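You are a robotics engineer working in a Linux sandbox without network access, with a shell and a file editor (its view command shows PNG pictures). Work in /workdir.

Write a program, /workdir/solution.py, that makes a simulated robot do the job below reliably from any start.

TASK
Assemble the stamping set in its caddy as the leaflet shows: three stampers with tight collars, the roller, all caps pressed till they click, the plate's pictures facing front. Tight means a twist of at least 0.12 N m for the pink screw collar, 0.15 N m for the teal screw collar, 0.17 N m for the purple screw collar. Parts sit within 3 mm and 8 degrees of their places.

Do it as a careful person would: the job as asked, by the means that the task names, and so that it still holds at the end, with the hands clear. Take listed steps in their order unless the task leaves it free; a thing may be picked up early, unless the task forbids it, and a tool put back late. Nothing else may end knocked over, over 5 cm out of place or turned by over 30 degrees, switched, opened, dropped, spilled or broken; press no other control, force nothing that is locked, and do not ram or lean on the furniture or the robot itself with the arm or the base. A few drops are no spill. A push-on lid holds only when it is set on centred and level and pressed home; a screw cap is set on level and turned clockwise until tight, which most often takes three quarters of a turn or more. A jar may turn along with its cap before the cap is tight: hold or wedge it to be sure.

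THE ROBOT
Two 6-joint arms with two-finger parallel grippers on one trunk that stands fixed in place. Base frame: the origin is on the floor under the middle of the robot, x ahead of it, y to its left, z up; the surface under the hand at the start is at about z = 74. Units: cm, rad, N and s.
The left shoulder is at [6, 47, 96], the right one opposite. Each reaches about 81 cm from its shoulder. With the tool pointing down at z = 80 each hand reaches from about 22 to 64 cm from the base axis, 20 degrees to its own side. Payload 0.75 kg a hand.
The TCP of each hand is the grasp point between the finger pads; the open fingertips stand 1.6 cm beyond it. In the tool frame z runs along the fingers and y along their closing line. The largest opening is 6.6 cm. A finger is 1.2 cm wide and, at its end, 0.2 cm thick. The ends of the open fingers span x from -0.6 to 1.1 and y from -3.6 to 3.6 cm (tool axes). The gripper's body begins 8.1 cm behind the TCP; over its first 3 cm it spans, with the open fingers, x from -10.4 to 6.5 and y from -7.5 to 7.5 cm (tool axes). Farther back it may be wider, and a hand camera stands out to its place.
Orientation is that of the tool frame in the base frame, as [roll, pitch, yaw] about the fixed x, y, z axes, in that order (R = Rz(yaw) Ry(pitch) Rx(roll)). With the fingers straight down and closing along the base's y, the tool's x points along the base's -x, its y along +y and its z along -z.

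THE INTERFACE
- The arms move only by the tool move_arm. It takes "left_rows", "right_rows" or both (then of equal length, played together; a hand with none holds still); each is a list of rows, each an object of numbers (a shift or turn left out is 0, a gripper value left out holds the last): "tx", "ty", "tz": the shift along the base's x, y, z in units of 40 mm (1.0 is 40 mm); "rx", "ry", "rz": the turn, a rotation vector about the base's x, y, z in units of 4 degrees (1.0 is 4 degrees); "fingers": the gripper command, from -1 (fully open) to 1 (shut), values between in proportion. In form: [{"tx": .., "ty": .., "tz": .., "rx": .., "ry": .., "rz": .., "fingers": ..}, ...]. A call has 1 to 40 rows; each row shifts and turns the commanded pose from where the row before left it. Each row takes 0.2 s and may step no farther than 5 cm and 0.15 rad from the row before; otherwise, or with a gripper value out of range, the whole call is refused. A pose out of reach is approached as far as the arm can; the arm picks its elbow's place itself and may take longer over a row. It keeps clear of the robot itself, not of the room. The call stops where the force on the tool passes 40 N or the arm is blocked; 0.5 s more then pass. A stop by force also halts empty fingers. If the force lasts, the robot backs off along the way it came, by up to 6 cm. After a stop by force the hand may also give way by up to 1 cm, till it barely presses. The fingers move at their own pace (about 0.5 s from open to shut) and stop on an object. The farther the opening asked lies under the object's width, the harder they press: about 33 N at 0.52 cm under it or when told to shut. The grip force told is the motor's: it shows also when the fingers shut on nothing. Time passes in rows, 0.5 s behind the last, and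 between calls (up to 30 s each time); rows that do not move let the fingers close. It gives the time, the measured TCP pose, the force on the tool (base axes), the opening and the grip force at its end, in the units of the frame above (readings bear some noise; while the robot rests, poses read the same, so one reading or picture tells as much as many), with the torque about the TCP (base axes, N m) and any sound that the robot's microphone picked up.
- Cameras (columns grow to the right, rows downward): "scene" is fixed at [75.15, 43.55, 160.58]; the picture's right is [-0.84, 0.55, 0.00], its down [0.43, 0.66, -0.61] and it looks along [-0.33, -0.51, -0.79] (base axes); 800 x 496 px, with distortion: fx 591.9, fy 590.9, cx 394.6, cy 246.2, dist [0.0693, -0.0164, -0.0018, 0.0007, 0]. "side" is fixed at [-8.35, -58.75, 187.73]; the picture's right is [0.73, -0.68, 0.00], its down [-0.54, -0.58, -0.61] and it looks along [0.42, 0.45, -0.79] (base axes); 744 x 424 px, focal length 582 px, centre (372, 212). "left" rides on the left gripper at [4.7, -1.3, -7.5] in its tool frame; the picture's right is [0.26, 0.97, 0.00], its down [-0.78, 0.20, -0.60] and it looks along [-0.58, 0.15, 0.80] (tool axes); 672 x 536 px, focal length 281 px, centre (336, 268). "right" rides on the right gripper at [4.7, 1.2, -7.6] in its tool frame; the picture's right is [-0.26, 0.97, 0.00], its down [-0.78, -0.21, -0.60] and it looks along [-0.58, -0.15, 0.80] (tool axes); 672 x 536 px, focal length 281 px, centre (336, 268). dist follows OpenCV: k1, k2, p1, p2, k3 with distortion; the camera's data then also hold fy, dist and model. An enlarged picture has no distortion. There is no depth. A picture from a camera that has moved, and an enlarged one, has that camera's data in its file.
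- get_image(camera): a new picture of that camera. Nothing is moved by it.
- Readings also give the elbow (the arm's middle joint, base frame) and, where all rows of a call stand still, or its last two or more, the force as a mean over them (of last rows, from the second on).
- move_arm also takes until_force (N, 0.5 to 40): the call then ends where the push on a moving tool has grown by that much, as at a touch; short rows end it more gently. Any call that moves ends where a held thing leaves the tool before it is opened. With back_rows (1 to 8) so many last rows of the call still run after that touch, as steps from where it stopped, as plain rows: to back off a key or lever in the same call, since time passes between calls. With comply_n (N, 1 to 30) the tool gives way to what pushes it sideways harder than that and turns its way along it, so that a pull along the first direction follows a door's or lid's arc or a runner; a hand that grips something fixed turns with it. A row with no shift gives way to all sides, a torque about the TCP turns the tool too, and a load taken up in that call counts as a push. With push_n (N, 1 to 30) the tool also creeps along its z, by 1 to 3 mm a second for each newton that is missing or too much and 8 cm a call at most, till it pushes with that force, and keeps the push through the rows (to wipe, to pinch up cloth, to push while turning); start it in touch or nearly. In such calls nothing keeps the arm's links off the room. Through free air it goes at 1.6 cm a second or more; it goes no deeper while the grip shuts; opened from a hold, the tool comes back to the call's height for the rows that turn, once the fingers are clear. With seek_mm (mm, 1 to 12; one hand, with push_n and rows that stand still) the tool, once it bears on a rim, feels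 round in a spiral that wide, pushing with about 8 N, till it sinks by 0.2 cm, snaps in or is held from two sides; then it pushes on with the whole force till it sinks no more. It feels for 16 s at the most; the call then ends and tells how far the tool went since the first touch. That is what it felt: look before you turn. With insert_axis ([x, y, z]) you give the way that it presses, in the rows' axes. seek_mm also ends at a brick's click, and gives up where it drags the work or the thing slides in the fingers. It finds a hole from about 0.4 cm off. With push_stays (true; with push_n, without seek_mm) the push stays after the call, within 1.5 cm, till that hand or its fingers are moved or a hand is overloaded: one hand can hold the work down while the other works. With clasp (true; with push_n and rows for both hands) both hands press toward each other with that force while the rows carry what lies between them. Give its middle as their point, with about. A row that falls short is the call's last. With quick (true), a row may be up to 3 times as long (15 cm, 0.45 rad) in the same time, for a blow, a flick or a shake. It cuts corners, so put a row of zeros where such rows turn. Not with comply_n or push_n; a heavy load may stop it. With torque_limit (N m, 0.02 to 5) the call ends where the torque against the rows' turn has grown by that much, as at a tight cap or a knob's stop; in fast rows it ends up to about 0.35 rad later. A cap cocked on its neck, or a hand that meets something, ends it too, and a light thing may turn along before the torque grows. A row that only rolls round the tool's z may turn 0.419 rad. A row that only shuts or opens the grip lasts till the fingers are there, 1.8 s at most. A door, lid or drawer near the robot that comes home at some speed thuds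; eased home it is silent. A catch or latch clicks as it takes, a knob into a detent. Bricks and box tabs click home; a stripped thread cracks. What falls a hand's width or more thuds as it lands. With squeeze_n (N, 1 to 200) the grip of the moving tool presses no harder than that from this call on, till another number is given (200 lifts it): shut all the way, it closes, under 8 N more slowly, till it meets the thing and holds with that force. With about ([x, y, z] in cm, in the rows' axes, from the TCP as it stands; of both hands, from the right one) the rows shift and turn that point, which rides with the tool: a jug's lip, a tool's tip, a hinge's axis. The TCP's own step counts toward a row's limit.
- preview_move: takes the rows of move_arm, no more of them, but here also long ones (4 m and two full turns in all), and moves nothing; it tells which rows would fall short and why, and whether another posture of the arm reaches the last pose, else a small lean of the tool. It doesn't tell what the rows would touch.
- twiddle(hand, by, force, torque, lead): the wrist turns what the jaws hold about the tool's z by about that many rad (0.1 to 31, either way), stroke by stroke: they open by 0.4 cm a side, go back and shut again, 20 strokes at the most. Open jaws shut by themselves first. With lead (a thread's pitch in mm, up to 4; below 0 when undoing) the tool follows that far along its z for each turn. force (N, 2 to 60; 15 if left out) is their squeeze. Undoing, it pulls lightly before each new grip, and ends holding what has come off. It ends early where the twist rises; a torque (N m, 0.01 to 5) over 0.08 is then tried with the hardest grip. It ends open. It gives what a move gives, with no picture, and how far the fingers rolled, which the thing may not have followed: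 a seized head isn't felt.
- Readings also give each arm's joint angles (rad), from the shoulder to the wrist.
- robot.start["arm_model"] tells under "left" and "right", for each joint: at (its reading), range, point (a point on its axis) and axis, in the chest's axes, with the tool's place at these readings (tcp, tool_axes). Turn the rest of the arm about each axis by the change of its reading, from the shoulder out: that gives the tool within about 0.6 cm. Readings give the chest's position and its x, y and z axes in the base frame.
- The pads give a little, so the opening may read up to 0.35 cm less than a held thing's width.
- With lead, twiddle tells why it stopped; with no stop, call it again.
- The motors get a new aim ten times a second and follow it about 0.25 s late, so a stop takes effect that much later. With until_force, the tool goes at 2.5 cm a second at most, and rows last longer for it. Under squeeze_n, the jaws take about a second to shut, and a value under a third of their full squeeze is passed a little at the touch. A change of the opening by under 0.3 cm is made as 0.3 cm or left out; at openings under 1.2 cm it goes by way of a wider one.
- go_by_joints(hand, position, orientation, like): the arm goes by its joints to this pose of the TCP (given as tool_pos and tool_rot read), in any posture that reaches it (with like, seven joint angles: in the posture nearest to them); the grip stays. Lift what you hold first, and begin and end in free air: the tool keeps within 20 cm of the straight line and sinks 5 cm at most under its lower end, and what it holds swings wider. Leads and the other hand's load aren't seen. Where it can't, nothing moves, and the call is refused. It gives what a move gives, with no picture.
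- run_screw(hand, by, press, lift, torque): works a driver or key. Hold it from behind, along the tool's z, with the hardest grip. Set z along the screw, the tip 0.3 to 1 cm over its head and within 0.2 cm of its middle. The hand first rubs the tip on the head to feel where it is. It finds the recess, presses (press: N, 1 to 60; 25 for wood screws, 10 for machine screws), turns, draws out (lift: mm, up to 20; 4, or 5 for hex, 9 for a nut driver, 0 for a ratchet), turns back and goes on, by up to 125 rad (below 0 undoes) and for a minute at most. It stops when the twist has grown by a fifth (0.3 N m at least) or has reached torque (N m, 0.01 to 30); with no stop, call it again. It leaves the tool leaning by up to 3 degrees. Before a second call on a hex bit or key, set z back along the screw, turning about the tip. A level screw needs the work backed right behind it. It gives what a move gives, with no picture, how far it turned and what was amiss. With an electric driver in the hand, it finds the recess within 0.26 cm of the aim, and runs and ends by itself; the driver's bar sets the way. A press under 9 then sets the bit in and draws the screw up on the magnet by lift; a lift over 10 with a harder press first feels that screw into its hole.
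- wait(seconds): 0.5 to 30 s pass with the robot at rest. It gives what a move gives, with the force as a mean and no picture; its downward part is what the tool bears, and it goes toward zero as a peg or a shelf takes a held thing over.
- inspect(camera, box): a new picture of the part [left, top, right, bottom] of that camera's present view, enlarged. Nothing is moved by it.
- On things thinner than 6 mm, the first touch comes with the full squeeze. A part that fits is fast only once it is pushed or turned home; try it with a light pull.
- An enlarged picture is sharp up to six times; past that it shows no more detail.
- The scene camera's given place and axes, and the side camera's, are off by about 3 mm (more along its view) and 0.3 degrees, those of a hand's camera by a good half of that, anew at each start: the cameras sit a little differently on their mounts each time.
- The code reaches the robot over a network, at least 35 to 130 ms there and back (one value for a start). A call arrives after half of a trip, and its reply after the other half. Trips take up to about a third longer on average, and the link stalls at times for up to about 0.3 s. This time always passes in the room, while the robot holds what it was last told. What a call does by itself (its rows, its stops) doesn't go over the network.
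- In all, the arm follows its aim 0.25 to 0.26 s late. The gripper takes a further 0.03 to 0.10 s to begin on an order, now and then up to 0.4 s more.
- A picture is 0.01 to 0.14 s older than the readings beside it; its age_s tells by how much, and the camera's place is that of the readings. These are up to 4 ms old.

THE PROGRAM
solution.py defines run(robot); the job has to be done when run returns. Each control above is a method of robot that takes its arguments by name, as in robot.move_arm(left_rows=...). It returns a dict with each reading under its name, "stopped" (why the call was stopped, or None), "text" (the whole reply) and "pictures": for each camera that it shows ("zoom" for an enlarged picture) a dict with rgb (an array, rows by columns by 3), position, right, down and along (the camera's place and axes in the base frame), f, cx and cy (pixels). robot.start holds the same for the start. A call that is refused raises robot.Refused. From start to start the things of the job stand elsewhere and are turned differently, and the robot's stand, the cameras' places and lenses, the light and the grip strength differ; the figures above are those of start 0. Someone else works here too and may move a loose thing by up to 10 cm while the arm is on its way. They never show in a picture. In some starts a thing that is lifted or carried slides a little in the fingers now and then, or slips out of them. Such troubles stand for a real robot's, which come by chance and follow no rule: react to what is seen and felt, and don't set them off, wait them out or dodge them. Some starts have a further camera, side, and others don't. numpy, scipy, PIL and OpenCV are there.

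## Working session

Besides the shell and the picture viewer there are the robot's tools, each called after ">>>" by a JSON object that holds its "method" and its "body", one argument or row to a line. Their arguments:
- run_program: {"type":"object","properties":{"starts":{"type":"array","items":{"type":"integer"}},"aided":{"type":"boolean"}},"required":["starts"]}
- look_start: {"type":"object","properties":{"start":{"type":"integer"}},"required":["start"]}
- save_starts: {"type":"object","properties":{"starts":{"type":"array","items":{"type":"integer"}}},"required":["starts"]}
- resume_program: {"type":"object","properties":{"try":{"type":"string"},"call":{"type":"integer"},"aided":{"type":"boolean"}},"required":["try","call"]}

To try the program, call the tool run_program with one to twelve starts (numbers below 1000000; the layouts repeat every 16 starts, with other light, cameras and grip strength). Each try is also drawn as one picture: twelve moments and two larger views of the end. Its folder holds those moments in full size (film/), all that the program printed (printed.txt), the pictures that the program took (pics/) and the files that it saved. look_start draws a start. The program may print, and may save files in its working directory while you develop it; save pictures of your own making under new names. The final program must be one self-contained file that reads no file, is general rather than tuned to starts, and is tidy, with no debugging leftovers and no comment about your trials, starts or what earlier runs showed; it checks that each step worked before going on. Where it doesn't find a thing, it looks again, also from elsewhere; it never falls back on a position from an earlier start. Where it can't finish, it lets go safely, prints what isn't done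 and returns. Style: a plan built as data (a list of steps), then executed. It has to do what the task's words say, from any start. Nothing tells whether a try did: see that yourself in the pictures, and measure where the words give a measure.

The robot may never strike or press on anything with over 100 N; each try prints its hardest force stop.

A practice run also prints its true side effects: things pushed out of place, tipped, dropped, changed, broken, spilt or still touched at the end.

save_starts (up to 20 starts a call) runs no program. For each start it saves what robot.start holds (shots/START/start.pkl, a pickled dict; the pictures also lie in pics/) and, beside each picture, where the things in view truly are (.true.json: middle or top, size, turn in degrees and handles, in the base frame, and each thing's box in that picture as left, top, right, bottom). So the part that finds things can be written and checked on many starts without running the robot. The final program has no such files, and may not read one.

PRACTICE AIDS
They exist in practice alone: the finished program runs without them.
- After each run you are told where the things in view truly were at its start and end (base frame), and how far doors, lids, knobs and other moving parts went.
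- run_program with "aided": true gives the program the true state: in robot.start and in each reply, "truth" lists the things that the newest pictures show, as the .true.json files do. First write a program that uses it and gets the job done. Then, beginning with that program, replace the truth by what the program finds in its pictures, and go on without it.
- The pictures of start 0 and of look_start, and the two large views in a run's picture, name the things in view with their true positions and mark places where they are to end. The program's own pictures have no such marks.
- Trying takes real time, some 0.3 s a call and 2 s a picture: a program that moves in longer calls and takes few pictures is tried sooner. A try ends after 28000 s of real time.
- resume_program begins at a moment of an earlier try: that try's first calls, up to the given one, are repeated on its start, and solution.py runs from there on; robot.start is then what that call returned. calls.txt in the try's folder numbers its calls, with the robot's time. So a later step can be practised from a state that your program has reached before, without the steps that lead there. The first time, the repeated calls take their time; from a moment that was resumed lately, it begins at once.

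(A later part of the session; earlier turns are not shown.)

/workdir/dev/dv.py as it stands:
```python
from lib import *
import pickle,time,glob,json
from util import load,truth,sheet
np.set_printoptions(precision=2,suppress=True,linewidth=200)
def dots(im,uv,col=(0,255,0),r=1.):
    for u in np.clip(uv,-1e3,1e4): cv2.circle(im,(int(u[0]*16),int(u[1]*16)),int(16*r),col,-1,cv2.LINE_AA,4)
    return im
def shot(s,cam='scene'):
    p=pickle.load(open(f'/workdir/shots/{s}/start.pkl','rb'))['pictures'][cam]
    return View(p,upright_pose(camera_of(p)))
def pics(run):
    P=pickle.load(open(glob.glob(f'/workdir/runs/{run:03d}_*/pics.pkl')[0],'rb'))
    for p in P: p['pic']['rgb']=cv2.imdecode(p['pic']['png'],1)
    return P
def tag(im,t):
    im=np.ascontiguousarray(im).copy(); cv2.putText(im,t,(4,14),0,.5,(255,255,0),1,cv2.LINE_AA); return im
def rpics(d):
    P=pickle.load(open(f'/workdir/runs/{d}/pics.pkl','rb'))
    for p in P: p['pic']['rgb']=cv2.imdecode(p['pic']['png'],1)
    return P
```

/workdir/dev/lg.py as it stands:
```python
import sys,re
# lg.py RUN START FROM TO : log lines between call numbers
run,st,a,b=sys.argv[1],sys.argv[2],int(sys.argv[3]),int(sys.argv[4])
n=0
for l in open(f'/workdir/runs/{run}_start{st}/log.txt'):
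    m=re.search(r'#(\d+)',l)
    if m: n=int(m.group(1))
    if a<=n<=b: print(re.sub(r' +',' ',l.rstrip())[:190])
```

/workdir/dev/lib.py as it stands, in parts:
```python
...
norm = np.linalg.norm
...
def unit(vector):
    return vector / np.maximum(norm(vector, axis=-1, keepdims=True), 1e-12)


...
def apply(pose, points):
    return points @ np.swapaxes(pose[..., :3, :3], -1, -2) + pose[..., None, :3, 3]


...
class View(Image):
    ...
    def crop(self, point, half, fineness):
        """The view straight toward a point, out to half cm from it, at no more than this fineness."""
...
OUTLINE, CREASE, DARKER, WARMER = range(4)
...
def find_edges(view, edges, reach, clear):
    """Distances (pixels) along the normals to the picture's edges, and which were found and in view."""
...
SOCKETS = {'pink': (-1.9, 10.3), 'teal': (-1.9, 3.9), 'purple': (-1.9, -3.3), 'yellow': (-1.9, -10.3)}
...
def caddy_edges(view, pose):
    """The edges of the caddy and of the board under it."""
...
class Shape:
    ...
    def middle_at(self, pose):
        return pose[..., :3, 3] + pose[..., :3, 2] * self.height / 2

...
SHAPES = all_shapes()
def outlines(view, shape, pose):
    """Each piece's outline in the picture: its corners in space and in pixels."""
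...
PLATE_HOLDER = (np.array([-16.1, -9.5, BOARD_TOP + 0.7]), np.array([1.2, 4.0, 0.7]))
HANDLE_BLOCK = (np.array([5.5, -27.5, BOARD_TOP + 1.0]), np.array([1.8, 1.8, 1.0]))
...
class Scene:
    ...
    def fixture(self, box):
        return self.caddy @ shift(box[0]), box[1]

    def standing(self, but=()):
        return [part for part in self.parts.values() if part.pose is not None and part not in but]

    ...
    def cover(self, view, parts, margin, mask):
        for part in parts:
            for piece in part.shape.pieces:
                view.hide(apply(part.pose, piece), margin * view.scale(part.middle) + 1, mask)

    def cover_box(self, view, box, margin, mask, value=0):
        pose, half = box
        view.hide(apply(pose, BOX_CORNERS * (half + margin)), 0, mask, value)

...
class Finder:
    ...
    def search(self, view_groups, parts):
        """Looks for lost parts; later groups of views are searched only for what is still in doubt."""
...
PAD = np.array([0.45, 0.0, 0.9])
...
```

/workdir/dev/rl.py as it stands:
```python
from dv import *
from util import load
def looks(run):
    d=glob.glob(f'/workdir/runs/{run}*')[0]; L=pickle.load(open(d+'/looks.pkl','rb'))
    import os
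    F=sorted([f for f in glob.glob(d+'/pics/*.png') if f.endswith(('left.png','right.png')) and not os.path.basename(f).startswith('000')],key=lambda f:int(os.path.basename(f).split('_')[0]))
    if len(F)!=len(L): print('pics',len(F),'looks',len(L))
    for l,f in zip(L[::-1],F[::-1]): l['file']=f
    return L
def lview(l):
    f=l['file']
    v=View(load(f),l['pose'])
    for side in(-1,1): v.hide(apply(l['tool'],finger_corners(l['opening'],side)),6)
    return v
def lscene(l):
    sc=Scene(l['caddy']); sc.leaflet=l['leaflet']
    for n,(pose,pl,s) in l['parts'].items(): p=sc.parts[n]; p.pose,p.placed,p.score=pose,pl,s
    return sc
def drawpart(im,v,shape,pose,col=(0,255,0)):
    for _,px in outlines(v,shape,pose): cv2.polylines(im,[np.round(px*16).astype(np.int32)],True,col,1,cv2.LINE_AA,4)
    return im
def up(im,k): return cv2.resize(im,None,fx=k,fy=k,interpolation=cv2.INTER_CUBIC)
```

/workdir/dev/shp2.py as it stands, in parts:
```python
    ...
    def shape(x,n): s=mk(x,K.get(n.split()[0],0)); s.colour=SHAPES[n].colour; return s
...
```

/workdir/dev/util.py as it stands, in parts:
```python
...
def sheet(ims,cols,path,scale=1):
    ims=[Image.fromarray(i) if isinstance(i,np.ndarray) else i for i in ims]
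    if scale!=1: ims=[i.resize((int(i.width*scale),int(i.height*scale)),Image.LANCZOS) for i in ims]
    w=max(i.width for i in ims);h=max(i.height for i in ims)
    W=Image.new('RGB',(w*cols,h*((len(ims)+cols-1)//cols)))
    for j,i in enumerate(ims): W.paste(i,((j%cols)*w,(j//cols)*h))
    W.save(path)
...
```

View /workdir/tmp/a.png

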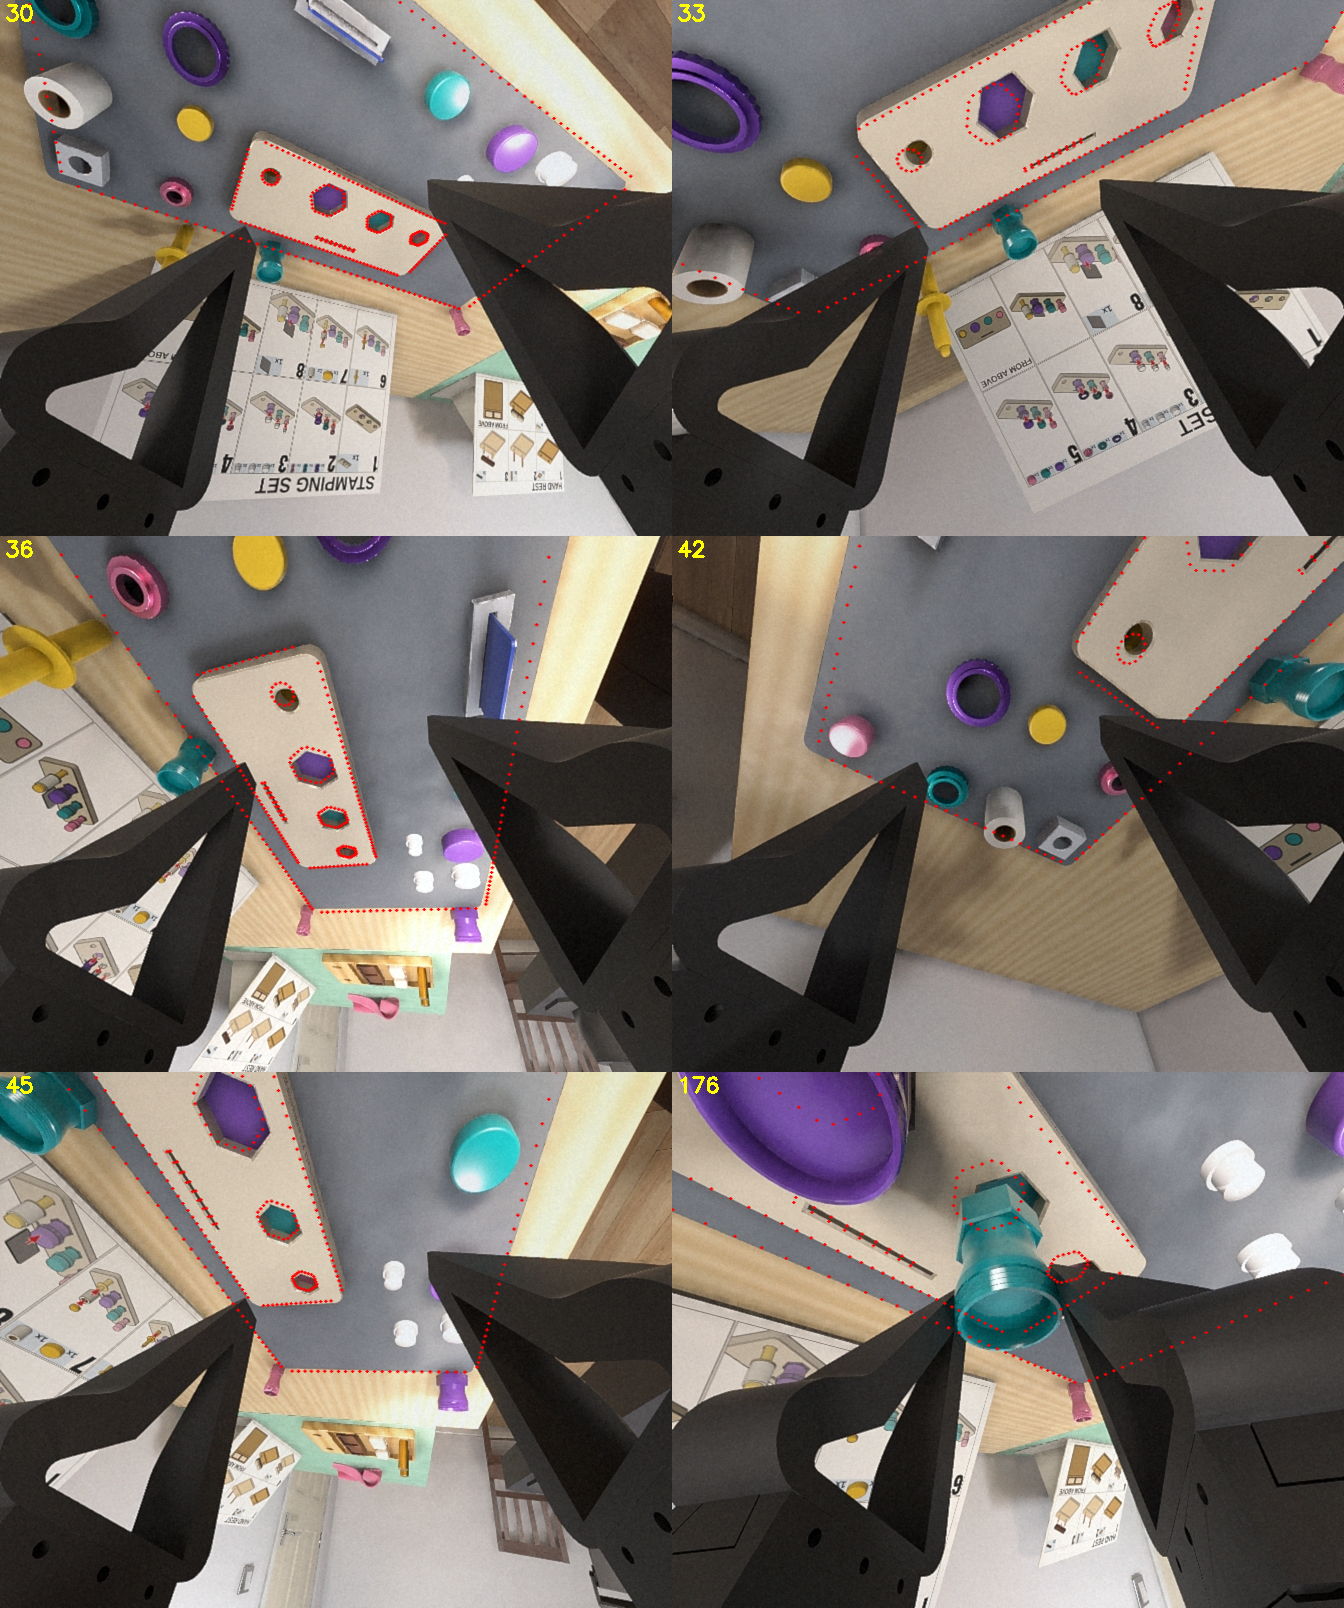

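```bash
cd /workdir; python dev/lg.py 024 38 60 480 | grep -v "not registered" | grep -v "land " | cut -c1-125 | awk '!/held/ || !p; {p=/held/}' | head -120
```

```text
 #61 survey 217s caddy [53.54 -1.57 77.2 ] leaflet [71.48 -2.35]
 teal barrel [68.64 22.25 75.59] s0.73 az -12 err [ 0.11 -0.18 -0.01] tilt 87/88
 purple cap [37.02 8.63 76.57] s0.95 az -41 err [-0.32 -0.6 0.77] tilt 4/0
 handle [ 70.65 -31.51 75.89] s0.78 az -10 err [ 0.11 -0.05 -0.01] tilt 80/80
STEP 1 put teal barrel #61 t68
 grasp left tilt 40 az -12 camz -0.6 q [-0.39 1.1 0.93 0.28 0.46 -0.33] h4.4 rise 3.3 66 19.5s
 #67 locate s0.52 [69.58 21.31 75.57] err [ 1.04 -1.12 -0.03] tilt 88/88
 grasp left tilt 47 az -2 camz -0.7 q [-0.45 1.14 0.91 0.78 0.46 -0.96] h4.4 rise 3.3 66 0.2s
 #73 locate s0.48 [71.02 22.13 75.64] err [ 2.48 -0.3 0.04] tilt 86/88
 grasp left tilt 34 az -14 camz -0.6 q [-0.37 1.1 0.89 0.12 0.6 -0.15] h0.9 rise 3.6 66 0.1s
 #80 locate s0.48 [69.45 21.03 75.62] err [ 0.92 -1.4 0.02] tilt 88/88
 grasp left tilt 47 az 2 camz -0.7 q [-0.47 1.16 0.87 0.82 0.53 -1.05] h4.4 rise 3.3 66 0.1s
 #86 locate s0.48 [70.91 22.5 75.65] err [2.37 0.07 0.05] tilt 87/88
 grasp left tilt 41 az -9 camz -0.7 q [-0.4 1.04 1.05 0.42 0.41 -0.5 ] h0.9 rise 3.5 66 0.0s
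 #92 locate s0.53 [69.8 21.91 75.62] err [ 1.26 -0.52 0.02] tilt 86/88
 grasp left tilt 41 az -16 camz -0.7 q [-0.37 1.13 0.86 0.14 0.46 -0.14] h4.4 rise 3.3 66 0.0s
 #96 locate s0.62 [69.66 21.32 75.64] err [ 1.12 -1.11 0.04] tilt 87/88
 #102 down [0.14 0. 0.23] [-0.39 1.15 0.82 0.21 0.49 -0.24] F [ 2.5 -1.2 3.4]
 #104 held s0.40 sup0.28 w3.20 foot [ 3.9 0.13 -1.86] err [ 1.34 -1.03 0.33] tilt 86/88
 place rest [36.74 22.18 76.29] up [0.5 0.86 0.05] v11.1 left tilt 38 az 61 camz -0.6 q [-0.83 0.65 1.83 0.73 1.07 -2.34]
 #111 held s0.79 sup0.69 w3.20 foot [ 4.32 -0.04 -2.64] err [ 0.5 -0.29 1.08] tilt 90/94
 #113 lower from [-0. -0.06 1.07] [ 0.6 -0.4 -0.4]
 #115 lowered False [ 0.17 -0.11 0.55] F [-7.3 2.5 22.2]
 grasp left tilt 49 az -120 camz 0.8 q [-0.15 0.73 1.78 -0.86 1.2 -0.56] h4.4 rise 3.3 66 0.5s
 #124 locate s0.52 [36.48 22.39 76.45] err [-0.95 -2.14 0.05] tilt 87/87
 grasp left tilt 50 az -111 camz 0.8 q [-0.18 0.69 1.95 -1.05 1.06 -0.51] h4.4 rise 3.3 66 0.2s
 #130 locate s0.51 [36.58 22.3 76.38] err [-0.86 -2.23 -0.02] tilt 86/87
 grasp left tilt 48 az -118 camz 0.7 q [-0.21 0.71 1.87 -0.94 1.12 -0.55] h4.4 rise 3.3 66 0.2s
 #136 locate s0.52 [37.32 23.28 76.48] err [-0.12 -1.25 0.08] tilt 87/87
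 #140 down [ 0.36 -0.32 0.66] [-0.17 0.71 1.86 -0.97 1.14 -0.53] F [ 0.1 0.4 17. ]
 #141 MOVED teal jelly [42.5, 29.1, 76.1] 4 -> [42.0, 31.9, 75.3] 99
 #142 held s0.61 sup0.47 w3.25 foot [3.17 0.3 4.31] err [-0.04 -1.25 0.98] tilt 85/88
 place seat left tilt 45 az -7 camz -0.7 q [-0.92 0.91 1.21 0.95 0.68 -1.48]
 #149 held s0.75 sup0.74 w3.25 foot [3.49 0.49 3.88] err [ 0.65 -0.26 1.03] tilt 8/5 dyaw 0
 #193 lower from [ 0.24 -0.11 2.23] [ 0. -0.1 0.1]
 #195 lowered False [ 0.59 -0.23 2.08] F [ 9.2 -10.1 19.5]
 #196 held s0.48 sup0.46 w2.92 foot [3.46 0.32 2.14] err [ 1.3 -0.42 0.84] tilt 5/29 dyaw 5
 #243 lower from [0.12 0. 2.5 ] [-0.4 -0.1 0.2]
 #245 lowered False [ 0.36 -0.05 2.41] F [ 3.6 -0.8 27.5]
 #246 held s0.57 sup0.52 w2.69 foot [1.33 0.15 0.9 ] err [ 1.7 -0.46 1.4 ] tilt 0/46
 TROUBLE #251 the fingers are 2.7 cm apart and do not hold the part
 #253 MOVED teal barrel [49.9, 2.4, 79.8] 32 -> [44.7, 2.7, 76.4] 87
 #272 survey 17s caddy [53.54 -1.57 77.2 ] leaflet [71.48 -2.35]
 pink jelly [40.63 18.27 75.96] s0.74 az -158 err [ 0.29 -0.56 -0.04] tilt 0/0
 teal barrel [45.11 2.71 76.44] s0.82 az 178 err [ 0.37 -0.42 0.04] tilt 86/87
 teal jelly [42.21 31.82 75.24] s0.71 az 91 err [ 0.17 -0.51 -0.06] tilt 103/99
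 purple cap [37.02 8.63 76.57] s0.89 az -41 err [-0.22 -0.7 0.77] tilt 4/0
 handle [ 70.65 -31.51 75.89] s0.77 az -10 err [ 0.11 -0.05 -0.01] tilt 80/80
STEP 2 put pink barrel #272 t401
 grasp left tilt 35 az -35 camz -0.6 q [-0.49 1.06 0.87 -0.12 0.64 0.24] h4.4 rise 2.4 1 0.1s
 #278 locate s0.84 [64.95 11.81 77.05] err [-0.09 -0.92 0.45] tilt 3/0 dyaw 1
 grasp left tilt 34 az -34 camz -0.6 q [-0.51 1.06 0.84 -0.08 0.67 0.18] h4.4 rise 2.4 1 0.1s
 #284 locate s0.83 [65.02 11.86 76.97] err [-0.02 -0.87 0.37] tilt 3/0 dyaw 2
 #290 held s0.82 sup0.74 w2.50 foot [3.09 0.07 4.34] err [ 0.04 -0.93 0.31] tilt 3/0 dyaw 3
 place seat left tilt 38 az -77 camz -0.6 q [-0.53 0.78 1.4 -0.83 0.66 1.46]
 #297 held s0.84 sup0.83 w2.50 foot [3.13 0.06 4.31] err [-0.29 -1.42 0.8 ] tilt 1/2 dyaw 0
 #341 lower from [ 0.13 -0.08 2.46] [-0.3 -0.1 0.1]
 #343 lowered False [ 0.37 -0.42 2.49] F [-7.9 3.1 31.8]
 #344 held s0.85 sup0.84 w2.50 foot [ 3.88 -0.03 3.28] err [-0.25 -1.59 1.18] tilt 0/5 dyaw -1
 #391 lower from [ 0.09 -0.07 2.37] [-0.3 -0.3 -0. ]
 #393 lowered False [ 0.25 -0.53 2.32] F [-4.8 0.3 31.9]
 #394 held s0.84 sup0.78 w2.44 foot [ 3.6 -0.01 2.91] err [-0.26 -1.53 1.11] tilt 5/8 dyaw -3
 #442 lower from [-0.13 -0.01 2.02] [-0.1 0.1 0. ]
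 #444 lowered False [ 0. -0.58 1.87] F [-8.4 1.5 25.3]
 #445 held s0.55 sup0.47 w1.93 foot [2.72 0.06 1.35] err [-0.01 -1.72 0.69] tilt 7/20 dyaw -10
 TROUBLE #450 the fingers are 1.9 cm apart and do not hold the part
 #452 MOVED pink barrel [51.1, 10.3, 79.7] 11 -> [51.4, 14.3, 76.4] 81
 #471 survey 17s caddy [53.54 -1.57 77.2 ] leaflet [71.48 -2.35]
 pink barrel [51.78 13.99 76.12] s0.80 az 96 err [ 0.34 -0.74 -0.28] tilt 83/81
 teal barrel [45.11 2.71 76.44] s0.83 az 178 err [ 0.27 -0.42 0.04] tilt 86/87
 teal jelly [42.14 31.83 75.26] s0.71 az 90 err [ 0.11 -0.5 -0.04] tilt 102/99
 purple cap [37.02 8.63 76.57] s0.91 az -41 err [-0.22 -0.7 0.77] tilt 4/0
 handle [ 70.65 -31.51 75.89] s0.77 az -10 err [ 0.11 -0.05 -0.01] tilt 80/80
STEP 0 put purple barrel #471 t745
 grasp left tilt 37 az -114 camz -0.6 q [-0.19 0.86 1.26 -0.67 1.29 2.14] h4.4 rise 2.3 1 0.7s
 TROUBLE #477 the purple barrel is not where it was
```

```bash
cd /workdir; python dev/lg.py 024 40 1010 1134 | grep -v "not registered" | grep -v "land " | cut -c1-135 | head -60; echo ....; python dev/lg.py 024 39 135 158 | grep -v "not registered" | cut -c1-135;  python dev/lg.py 024 39 380 450 | grep -v "not registered" | cut -c1-135 | head -30
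```

```text
 #1013 held s0.97 sup0.98 w2.76 foot [0.81 0.06 1.98] err [ 0.4 -0.07 0.07] tilt 2/1
 #1015 held s0.97 sup0.96 w2.76 foot [0.83 0.06 2. ] err [ 0.3 -0.08 0.04] tilt 1/1
 place seat right tilt 21 az 65 camz -0.4 q [ 0.86 0.97 0.81 0.12 1. -0.3 ]
 #1020 held s0.87 sup0.94 w2.76 foot [0.83 0.05 1.98] err [0.24 0.15 0.04] tilt 0/2
 #1020 line_up pink collar s0.61 sup0.78 moved [0.1 0. 0.01] err [0.15 0.1 0.07] tilt 0/0
 #1023 held s0.74 sup1.00 w2.76 foot [0.75 0.06 2.02] err [0.02 0.05 0.01] tilt 8/2
 #1023 line_up pink collar s0.68 sup0.92 moved [-0.11 0.01 -0.01] err [0.02 0.11 0.06] tilt 1/0
 #1024 MOVED pink barrel [46.4, 3.2, 78.2] 0 -> [46.1, 2.9, 78.3] 14
 #1024 MOVED pink jelly [46.4, 3.2, 81.2] 0 -> [45.7, 2.2, 81.3] 16
 #1024 MOVED pink collar [46.4, 3.2, 80.8] 0 -> [45.8, 2.3, 80.9] 14
 #1026 MOVED pink collar [45.9, 2.3, 80.9] 14 -> [45.5, 2.0, 80.9] 17
 #1032 held s0.89 sup1.00 w2.76 foot [ 0.24 -0.04 2. ] err [ 0.37 0.39 -0.42] tilt 2/40
 #1032 line_up pink collar s0.00 sup0.00 moved [0. 0. 0.] err [ 0.92 1.11 -0.04] tilt 1/13
 #1033 MOVED teal jelly [46.1, -3.3, 81.2] 0 -> [46.2, -3.9, 81.4] 7
 #1033 MOVED teal collar [46.1, -3.3, 80.8] 0 -> [46.2, -3.8, 80.9] 7
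 #1033 MOVED teal cap [46.1, -3.3, 82.1] 0 -> [46.2, -4.0, 82.3] 7
 #1034 MOVED pink barrel [45.8, 2.8, 78.4] 9 -> [46.0, 3.2, 78.2] 1
 #1034 MOVED pink jelly [45.5, 2.4, 81.4] 9 -> [46.1, 3.2, 81.2] 1
 #1034 MOVED pink collar [45.6, 2.5, 81.0] 9 -> [46.1, 3.2, 80.8] 1
 #1041 held s0.69 sup0.80 w2.76 foot [ 0.26 -0.07 2.01] err [ 0.29 0.26 -0.48] tilt 8/31
 #1041 line_up pink collar s0.67 sup0.77 moved [-0.19 -0.06 -0.02] err [0.2 0.14 0.04] tilt 3/0
 #1050 held s0.71 sup0.89 w2.76 foot [ 0.26 -0.09 2.02] err [ 0.37 0.22 -0.49] tilt 8/32
 #1050 line_up pink collar s0.70 sup0.80 moved [-0.01 -0.02 -0. ] err [0.09 0.11 0.04] tilt 4/0
 #1058 lower from [-2.99 -4.17 -2.52] [-6.4 4.8 -0.3]
 #1061 lowered True [-2.93 -3.81 -3.4 ] F [-9.7 -9.9 2.4]
 #1063 MOVED teal jelly [47.6, -3.4, 81.6] 16 -> [48.1, -3.5, 81.6] 22
 #1063 MOVED teal cap [47.9, -3.4, 82.5] 16 -> [48.4, -3.5, 82.5] 22
 #1066 check_seated pink cap s0.10 sup0.20 moved [0.05 0.07 0.01] err [2.91 3.29 4.32] tilt 1/0
 TROUBLE #1066 the pink cap does not sit right
 #1087 <genexpr> purple cap s0.82 sup0.91 moved [-0.27 -0.13 -0.02] err [ 0.01 -0.01 0.04] tilt 3/0
 #1087 <genexpr> purple cap s0.84 sup0.95 moved [-0.26 -0.12 -0.01] err [ 0.02 -0. 0.04] tilt 3/0
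 #1087 <genexpr> purple cap s0.82 sup0.96 moved [-0.24 -0.07 -0.03] err [0.06 0.06 0.03] tilt 2/0
 #1087 <genexpr> teal cap s0.10 sup0.04 moved [-0.04 -0.02 0. ] err [-1.86 0.47 -0.34] tilt 1/21
 #1087 <genexpr> teal cap s0.13 sup0.06 moved [ 0.11 0. -0.01] err [-1.68 0.49 -0.35] tilt 1/21
 #1087 <genexpr> teal collar s0.12 sup0.12 moved [ 0.01 -0.01 -0. ] err [-1.22 0.47 -0.47] tilt 2/21
 #1087 <genexpr> teal collar s0.13 sup0.13 moved [ 0.08 -0.01 -0.01] err [-1.14 0.47 -0.47] tilt 1/21
 #1087 <genexpr> teal jelly s-0.02 sup0.00 moved [0. 0. 0.] err [-1.34 0.47 -0.37] tilt 0/21
 #1087 <genexpr> teal jelly s-0.02 sup0.00 moved [0. 0. 0.] err [-1.34 0.47 -0.37] tilt 0/21
 #1087 <genexpr> teal barrel s0.23 sup0.00 moved [0. 0. 0.] err [-0.27 0.49 -0.63] tilt 1/21 dyaw -2
 #1087 <genexpr> teal barrel s0.25 sup0.00 moved [0. 0. 0.] err [-0.27 0.49 -0.63] tilt 1/21 dyaw -2
 #1087 <genexpr> pink collar s0.75 sup0.92 moved [-0.07 -0.11 0. ] err [ 0.01 -0.01 0.05] tilt 5/0
 #1087 <genexpr> pink collar s0.74 sup0.88 moved [-0.08 -0.11 0. ] err [-0.01 -0.02 0.05] tilt 5/0
 #1087 <genexpr> pink collar s0.70 sup0.84 moved [-0.05 -0.1 0. ] err [0.03 0. 0.04] tilt 4/0
 restate True left [ 0. -8. 11. 1. -4. -3.] -> [ 1. 1. -3. -0. -3. -1.]
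 #1122 survey 67s caddy [48.98 -6.3 77.2 ] leaflet [ 63.61 -16.45]
 pink cap [42.56 0.83 75.76] s0.95 az 97 err [-1.21 0.13 -2.24] tilt 4/0
 teal barrel [47.1 -2.31 78.27] s0.27 az 75 err [-0.27 0.49 -0.63] tilt 1/21 dyaw -2
 teal jelly [45.69 -5.81 78.52] s0.49 az 4 err [-2.79 -2.81 -3.18] tilt 105/21
 teal collar [47.05 -2.42 80.84] s0.43 az -116 err [-1.23 0.48 -0.46] tilt 2/21
 teal cap [46.78 -2.9 78.17] s0.70 az 116 err [-1.99 0.11 -4.43] tilt 0/21
STEP 1 put teal barrel #1122 t1642
 grasp right tilt 21 az 59 camz -0.4 q [ 0.8 0.8 1.21 0.12 0.77 -0.29] h4.4 rise 2.3 1 0.2s
 #1128 locate s0.49 [50.36 -2.53 79.75] err [2.98 0.27 0.85] tilt 0/21 dyaw -2
 grasp right tilt 23 az -0 camz -0.4 q [ 0.88 0.95 0.88 -0.34 1.08 1.04] h4.4 rise 2.3 1 0.2s
 #1134 locate s0.45 [52.13 -3.56 78.81] err [ 4.76 -0.75 -0.09] tilt 86/21 dyaw 29
 TROUBLE #1134 no grasp takes the teal barrel to its place
....
 #136 lowered False [ 0.3 -0.57 1.47] F [ 1.6 -1.8 11.3]
 #137 held s0.63 sup0.58 w4.07 foot [4.09 0.03 3.53] err [ 0.24 -0.28 0.07] tilt 2/5 dyaw 0
 #140 held s0.55 sup0.48 w4.07 foot [4.08 0.01 3.55] err [ 0.23 -0.32 0.06] tilt 0/3 dyaw 1
 #145 held s0.54 sup0.43 w4.07 foot [4.09 0.01 3.53] err [ 0.22 -0.24 0.07] tilt 0/3 dyaw 0
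 #145 lower from [0.01 0.05 1.97] [-0.2 0.1 -0. ]
 #148 lowered False [ 0.25 -0.34 1.3 ] F [-4.9 5.7 10.8]
 #149 held s0.57 sup0.47 w4.07 foot [3.97 0.01 3.6 ] err [ 0.25 -0.42 0.17] tilt 3/6 dyaw 1
 restate True left [0. 0. 0. 0. 0. 0.] -> [ 0. 1. -3. 23. 1. -28.]
 #157 check_seated purple barrel s0.53 sup0.54 moved [ 0.26 -0.19 0.36] err [ 0.22 -0.24 0.15] tilt 5/6 dyaw 1
 TROUBLE #157 the purple barrel does not sit right
 #380 held s0.61 sup0.54 w2.20 foot [ 1.65 -0.1 2.69] err [ 0.33 -0.35 -0.35] tilt 10/2
 #382 move_arm STOP stopped in row 2 (left hand): it sank and bears again, or is held from two sides; the commanded pose is now th
 #388 check_seated teal jelly s0.69 sup0.88 moved [0.02 0.05 0.05] err [ 0.11 -0.13 0.11] tilt 0/0
 => truth [46.6, -8.1, 81.2] tilt 0 yaw -103.0 off seat [-0.09 0.18 -0.06]
STEP 5 put pink jelly #388 t628
 grasp left tilt 12 az 180 camz 0.2 q [-1.02 0.73 1.52 -0.1 1.02 -0.79] h1.8 skew -30 rise 2.9 66 15.4s
 TROUBLE #394 the pink jelly is not where it was
 #413 <genexpr> purple jelly s0.76 sup0.89 moved [-0.05 0.09 0.03] err [-0.02 0.11 0.13] tilt 1/0
 #413 <genexpr> purple jelly s0.72 sup0.80 moved [-0.04 0.09 0.01] err [-0.02 0.12 0.11] tilt 2/0
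 #413 <genexpr> purple jelly s0.73 sup0.83 moved [-0.04 0.09 0.01] err [-0.02 0.12 0.11] tilt 2/0
 #413 <genexpr> teal jelly s0.65 sup0.82 moved [-0.09 0.15 0.04] err [0. 0.05 0.15] tilt 2/0
 #413 <genexpr> teal jelly s0.66 sup0.82 moved [-0.09 0.15 0.04] err [-0. 0.05 0.14] tilt 2/0
 #413 <genexpr> teal jelly s0.60 sup0.75 moved [-0.09 0.15 0.03] err [-0. 0.06 0.13] tilt 2/0
 #413 <genexpr> pink barrel s0.86 sup0.94 moved [-0.01 0.07 0.04] err [-0.02 0.09 0.06] tilt 1/0 dyaw 0
 #413 <genexpr> pink barrel s0.68 sup0.64 moved [-0.02 0.01 0.02] err [-0.01 -0.03 0.04] tilt 0/0 dyaw 0
 #413 <genexpr> pink barrel s0.69 sup0.67 moved [-0. 0.02 0.02] err [ 0.01 -0.03 0.04] tilt 1/0 dyaw 0
 #413 survey 7s caddy [ 48.25 -12.1 77.2 ] leaflet [65.29 -6.67]
 pink jelly [33.25 20.55 74.7 ] s0.55 az 126 err [-1.19 1.65 -1.3 ] tilt 102/0
STEP 5 put pink jelly #413 t659
 grasp left tilt 0 az 0 camz 0.0 q [-0.79 0.49 1.99 0.1 0.66 -2.34] h1.6 skew -31 rise 2.9 66 14.8s
 #419 locate s0.92 [34.55 18.94 76.17] err [0.1 0.05 0.17] tilt 1/0
 grasp left tilt 24 az 88 camz -0.4 q [-0.93 0.68 1.6 0.38 1.2 -2.5 ] h1.8 rise 2.3 66 0.6s
 #425 locate s0.58 [34.34 20.25 74.74] err [-0.1 1.35 -1.26] tilt 106/0
 grasp left tilt 1 az -66 camz 0.0 q [-0.77 0.51 1.97 0.09 0.66 -2.35] h1.6 rise 3.0 66 0.1s
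 #431 locate s0.78 [34.53 18.95 76.12] err [0.08 0.06 0.12] tilt 1/0
 grasp left tilt 23 az 92 camz -0.4 q [-0.92 0.69 1.59 0.36 1.21 -2.54] h1.8 rise 2.3 66 0.6s
 #437 locate s0.63 [34.54 19.02 76. ] err [0.1 0.12 0. ] tilt 1/0
 grasp left tilt 23 az 92 camz -0.4 q [-0.92 0.68 1.61 0.35 1.19 -2.49] h1.8 rise 2.3 66 0.6s
 #441 locate s0.63 [34.35 20.12 74.83] err [-0.1 1.22 -1.17] tilt 107/0
 grasp left tilt 47 az -84 camz -0.7 q [-0.43 0.56 2.3 -1.7 0.72 2.84] h1.6 rise 3.0 66 0.2s
```

```bash
cd /workdir/dev; cat > v2.py <<'E'
from rl import *
import sys
# v2.py RUN n n n : crops round the held part with the model drawn
run=sys.argv[1]; ns=[int(a) for a in sys.argv[2:]]
L=looks(run); ims=[]
for i,l in enumerate(L):
    if l['n'] in ns:
        v=lview(l); c=v.crop(apply(l['tool'],PAD[None]+[0,0,1.5])[0],6,33); im=np.ascontiguousarray(c.rgb.copy())
        im=cv2.resize(im,(400,400)); k=400/c.rgb.shape[0]
        for n,(pose,pl,s) in l['parts'].items():
            if pose is not None and norm(pose[:3,3]-l['tool'][:3,3])<8:
                for _,px in outlines(c,SHAPES[n],pose): cv2.polylines(im,[np.round(px*16*k).astype(np.int32)],True,(0,255,0) if n==l['held'] else (255,255,0),1,cv2.LINE_AA,4)
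        print(l['n'],'tcp',l['tool'][:3,3]-l['off'],'q',l['q'])
        ims.append(tag(im,str(l['n'])))
sheet(ims,min(3,len(ims)),'/workdir/tmp/a.png')
E
python v2.py 024_start40 1020 1023 1032; python lg.py 024 40 1020 1042 | grep land
```

```text
1020 tcp [46.71  3.37 86.4 ] q [ 0.86  0.95  0.75  0.12  1.08 -0.29]
1023 tcp [46.53  3.31 84.69] q [ 0.86  0.96  0.79  0.12  1.04 -0.3 ]
1032 tcp [45.16  1.5  82.81] q [ 0.87  1.18  0.36  0.06  1.48 -0.24]
 land 4 [-1.57 -2.17 -1.95] trim [-15. -30. 30. -6. -30. 4.]
 land 4 [-3.61 -3.91 -4.36] trim [14. -6. 10. 6. -3. 5.]
 land 4 [-3. -4.02 -3.9 ] trim [20. 4. 5. 6. -4. 4.]
```

View /workdir/tmp/a.png

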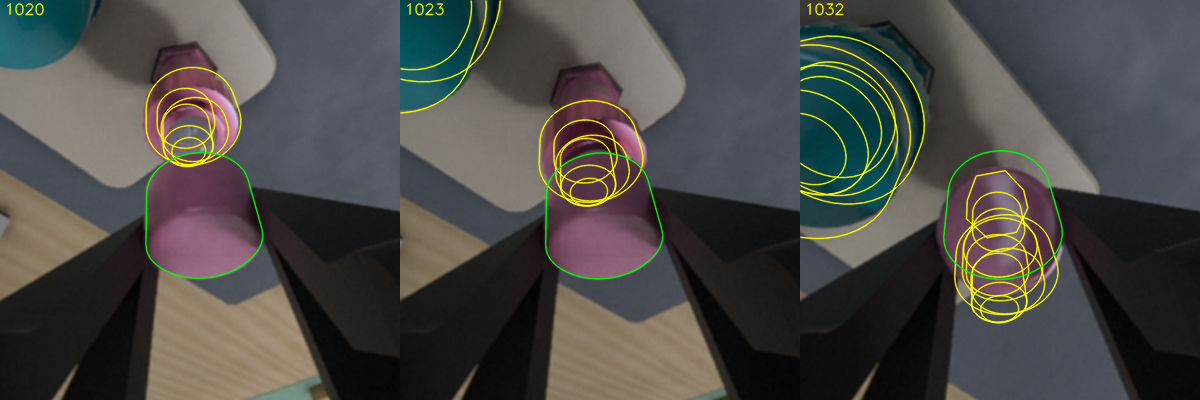

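```bash
cd /workdir/dev; cat > w1.py <<'E'
from rl import *
import re
from collections import defaultdict
SH={'left':np.array([6,47.]),'right':np.array([6,-47.])}
BASE={'jelly':'barrel','collar':'barrel','cap':'collar'}
R=defaultdict(list)
for st in (32,35,36,37,39,40,41,42,43,46):
    L={l['n']:l for l in looks(f'024_start{st}')}; txt=open(f'/workdir/runs/024_start{st}/log.txt').read()
    for blk in txt.split('  place ')[1:]:
        if not blk.startswith('seat'): continue
        m=re.search(r'#(\d+) lower from.*\n(?:.*\n)*?.*lowered (\w+)',blk)
        if not m: continue
        n=max(k for k in L if k<=int(m.group(1))); l=L[n]; name=l['held']; sh=SHAPES[name]; kind=name.split()[-1]
        if name in('plate','end cap','roll'): continue
        reg='#%d look %s: not reg'%(n,l['hand']) not in txt
        t=l['truth'][name]; e=sh.middle_at(l['parts'][name][0])-l['off']-t['centre']
        col='yellow' if name=='handle' else name.split()[0]
        nominal=apply(l['caddy'],np.r_[SOCKETS[col],0][None])[0]-l['off']
        if kind in BASE:
            b=col+' '+BASE[kind]; tb=l['truth'][b]; eb=nominal-tb['centre']
            fit=apply(l['parts'][b][0],np.array([[0,0,4.95 if BASE[kind]=='barrel' else 1.2]]))[0]-l['off']-nominal
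        else: eb=np.zeros(3); fit=np.zeros(3); tb={'tilt':0}
        u=unit(l['tool'][:2,0]*-1); rs=lambda d:(d[:2]@u,d[:2]@[-u[1],u[0]])
        rel=np.array(t['centre'])-(nominal-eb)
        R[kind,reg].append((m.group(2)=='True',*rs(e-eb),e[2],*rs(fit),*rs(rel),t['tilt'],tb['tilt']))
for k,v in sorted(R.items()):
    v=np.array(v,float); print(k,len(v),'ok',int(v[:,0].sum()),'held err',v[:,1:4].mean(0),v[:,1:4].std(0),'base fit',v[:,4:6].mean(0),v[:,4:6].std(0),'tilt',v[:,8:].mean(0))
    print('    true offset ok:',' '.join('%.2f,%.2f'%tuple(r[6:8]) for r in v if r[0])); print('    fail:',' '.join('%.2f,%.2f(%d,%d)'%tuple(r[6:10]) for r in v if not r[0]))
E
python w1.py
```

```text
('barrel', True) 30 ok 26 held err [0.08 0.   0.08] [0.08 0.04 0.09] base fit [0. 0.] [0. 0.] tilt [1.17 0.  ]
    true offset ok: -0.13,-0.08 -0.11,0.04 -0.08,0.07 -0.07,0.08 -0.21,-0.07 -0.04,-0.09 -0.15,-0.04 0.00,0.03 -0.09,0.01 -0.10,-0.01 0.12,0.00 -0.09,-0.02 -0.14,0.00 -0.04,0.10 -0.11,0.01 -0.15,-0.04 -0.13,0.05 -0.27,0.02 -0.12,-0.09 -0.02,0.11 -0.00,0.00 -0.05,-0.09 0.01,0.00 -0.13,-0.07 -0.20,0.11 -0.06,-0.10
    fail: -0.08,0.02(2,0) -0.00,-0.00(0,0) -0.10,0.04(1,0) -0.32,-0.09(2,0)
('cap', False) 1 ok 0 held err [ 0.51 -0.3   0.04] [0. 0. 0.] base fit [ 0.29 -0.3 ] [0. 0.] tilt [2. 0.]
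    true offset ok: 
    fail: -0.22,0.03(2,0)
('cap', True) 22 ok 22 held err [ 0.06  0.01 -0.  ] [0.08 0.07 0.11] base fit [0.01 0.03] [0.08 0.08] tilt [2.5 0. ]
    true offset ok: 0.06,0.08 -0.10,0.03 -0.09,-0.03 0.00,0.00 0.00,0.00 0.04,0.09 -0.11,0.17 -0.06,0.08 -0.12,0.08 -4.98,1.22 0.10,0.02 -0.05,-0.09 0.00,0.00 -0.04,-0.09 0.09,0.05 -0.11,0.09 -0.10,0.00 0.00,0.00 -0.09,-0.04 -0.09,-0.04 0.00,0.00 -0.08,-0.05
    fail: 
('collar', False) 2 ok 0 held err [ 0.08 -0.03  0.11] [0.17 0.   0.02] base fit [ 0.06 -0.01] [0.02 0.02] tilt [1. 0.]
    true offset ok: 
    fail: -0.03,0.09(1,0) 0.10,-0.01(1,0)
('collar', True) 29 ok 22 held err [-0.01 -0.02  0.09] [0.13 0.06 0.07] base fit [ 0.04 -0.05] [0.11 0.04] tilt [0.93 0.28]
    true offset ok: 0.14,-0.02 0.00,0.00 0.00,0.00 0.06,-0.08 0.00,0.00 0.14,-0.03 0.10,-0.02 0.00,0.00 -0.05,-0.13 0.00,0.00 0.08,0.06 0.04,-0.09 -0.06,-0.08 -0.20,-0.02 0.09,0.11 0.08,-0.06 0.00,0.00 0.05,-0.09 0.04,-0.09 0.10,0.01 0.03,-0.10 0.12,-0.07
    fail: 0.14,-0.02(1,0) 0.09,0.04(0,0) 0.40,0.05(8,8) -0.28,-0.15(2,0) 0.20,-0.10(0,0) 0.20,-0.01(1,0) 0.14,-0.03(1,0)
('handle', True) 8 ok 6 held err [ 0.12 -0.04 -0.02] [0.06 0.12 0.07] base fit [0. 0.] [0. 0.] tilt [0.38 0.  ]
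    true offset ok: -0.18,0.11 -0.14,0.09 0.04,0.17 -0.16,0.12 -0.11,-0.04 -0.17,-0.25
    fail: -0.13,-0.04(1,0) -0.01,0.17(0,0)
('jelly', True) 32 ok 27 held err [0.04 0.   0.12] [0.06 0.05 0.06] base fit [0.12 0.01] [0.06 0.06] tilt [0.72 0.  ]
    true offset ok: 0.14,0.02 0.10,-0.02 -0.05,-0.22 0.00,0.00 0.10,0.01 0.22,0.01 0.00,0.00 0.20,-0.02 0.12,0.08 0.00,0.00 0.10,0.02 -0.00,0.10 0.09,0.05 0.10,-0.00 0.14,0.02 0.00,0.00 0.03,0.09 0.08,-0.06 0.04,-0.09 0.00,0.00 0.10,0.01 0.06,0.08 0.09,-0.05 0.10,-0.03 0.00,0.00 0.13,0.07 0.00,0.00
    fail: 0.19,-0.12(0,0) 0.21,-0.07(2,0) 0.12,0.07(0,0) 0.00,0.00(1,0) 0.09,-0.05(1,0)
```

```bash
cd /workdir/dev; cat > w2.py <<'E'
from rl import *
import sys
def mask_for(l,v):
    sc=lscene(l); m=v.clear.copy(); sc.cover(v,sc.standing(),0.25,m)
    for box in (PLATE_HOLDER,HANDLE_BLOCK): sc.cover_box(v,sc.fixture(box),0.2,m)
    return m
def sup(v,caddy,m):
    e=caddy_edges(v,caddy); off,found,inv_=find_edges(v,e,2,m); good=found&(abs(off)<1.2)
    c=e.style==DARKER
    return good[c].sum()/max(inv_[c].sum(),1),inv_[c].sum(),good[~c].sum()/max(inv_[~c].sum(),1),inv_[~c].sum()
if __name__=='__main__':
  for st in (32,35,36,37,38,39,40,41,42,43,45,46):
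    L=looks(f'024_start{st}')
    for h in('left','right'):
        S=np.array([sup(v:=lview(l),l['caddy'],mask_for(l,v)) for l in [l for l in L if l['hand']==h][:60]])
        ok=S[6:,1]>25
        print(st,h[0],' '.join('%.2f/%.2f'%(s[0],s[2]) for s in S[:6]),'| later',np.percentile(S[6:][ok,0],[10,50,90]) if ok.any() else '')
E
python w2.py 2>&1 | grep -v pics
```

```text
32 l 1.00/0.95 1.00/0.92 0.99/0.78 0.97/0.75 1.00/0.87 1.00/0.83 | later [0.94 1.   1.  ]
32 r 1.00/0.91 1.00/0.84 1.00/0.88 1.00/0.69 0.98/0.93 0.99/0.91 | later [0.26 0.9  1.  ]
35 l 0.99/0.94 0.99/0.95 0.99/0.93 0.99/0.89 1.00/0.78 1.00/0.94 | later [0.74 0.97 1.  ]
35 r 1.00/0.99 1.00/0.93 1.00/0.92 1.00/0.85 1.00/0.95 1.00/0.95 | later [0.94 0.98 1.  ]
36 l 1.00/0.95 1.00/1.00 0.98/0.89 1.00/0.87 1.00/0.93 1.00/0.86 | later [0.91 1.   1.  ]
36 r 1.00/0.79 1.00/0.83 1.00/0.84 1.00/0.85 1.00/0.90 1.00/0.91 | later [0.8  0.98 1.  ]
37 l 0.99/0.76 1.00/0.76 0.99/0.72 0.97/0.67 1.00/0.88 1.00/0.69 | later [0.97 1.   1.  ]
37 r 1.00/0.92 1.00/0.88 1.00/0.96 1.00/0.84 1.00/0.87 1.00/0.89 | later [0.48 0.74 1.  ]
38 l 0.90/0.57 0.73/0.80 0.65/0.53 0.52/0.68 0.83/0.31 0.76/0.48 | later [0.01 0.03 0.14]
38 r 1.00/0.95 1.00/0.91 1.00/0.92 0.99/0.95 1.00/0.90 1.00/0.91 | later 
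39 l 0.97/0.74 0.98/0.75 0.94/0.84 0.99/0.68 0.96/0.75 0.97/0.71 | later [0.8  0.93 1.  ]
39 r 1.00/0.96 1.00/0.89 1.00/0.94 1.00/0.81 1.00/0.80 1.00/0.84 | later [0.95 0.99 1.  ]
40 l 0.81/0.29 1.00/0.76 0.98/0.74 1.00/0.65 0.99/0.80 0.99/0.78 | later [0.19 0.96 1.  ]
40 r 1.00/0.88 0.99/0.81 1.00/0.88 1.00/0.81 1.00/0.83 1.00/0.82 | later [0.88 1.   1.  ]
41 l 1.00/0.97 0.99/0.92 0.97/0.93 0.98/0.85 1.00/0.98 0.99/0.87 | later [0.96 1.   1.  ]
41 r 1.00/0.83 0.99/0.91 1.00/0.93 0.98/0.98 1.00/0.93 1.00/0.91 | later [0.74 0.98 1.  ]
42 l 0.34/0.14 0.99/0.89 0.99/0.89 0.99/0.76 1.00/0.96 1.00/0.91 | later [0.93 0.99 1.  ]
42 r 1.00/0.96 1.00/0.98 0.99/0.96 0.99/0.91 1.00/0.84 1.00/0.96 | later [0.93 1.   1.  ]
43 l 0.99/0.73 1.00/0.92 0.95/0.73 1.00/0.75 1.00/0.61 0.99/0.68 | later [0.95 1.   1.  ]
43 r 1.00/0.98 0.99/0.96 1.00/0.95 1.00/0.98 1.00/0.84 1.00/0.93 | later [0.78 1.   1.  ]
45 l 1.00/0.72 0.99/0.86 0.94/0.89 0.98/0.83 1.00/0.93 0.99/0.83 | later [0.95 0.99 1.  ]
45 r 0.74/0.57 0.45/0.86 0.63/0.44 0.03/0.04 0.52/0.37 0.57/0.55 | later [0.06 0.53 0.7 ]
46 l 0.98/0.93 1.00/0.86 0.99/0.92 1.00/0.79 1.00/0.81 1.00/0.84 | later [0.89 0.98 1.  ]
46 r 1.00/0.91 1.00/0.89 1.00/0.87 0.99/0.83 1.00/0.93 1.00/0.95 | later [0.8  0.96 1.  ]
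```

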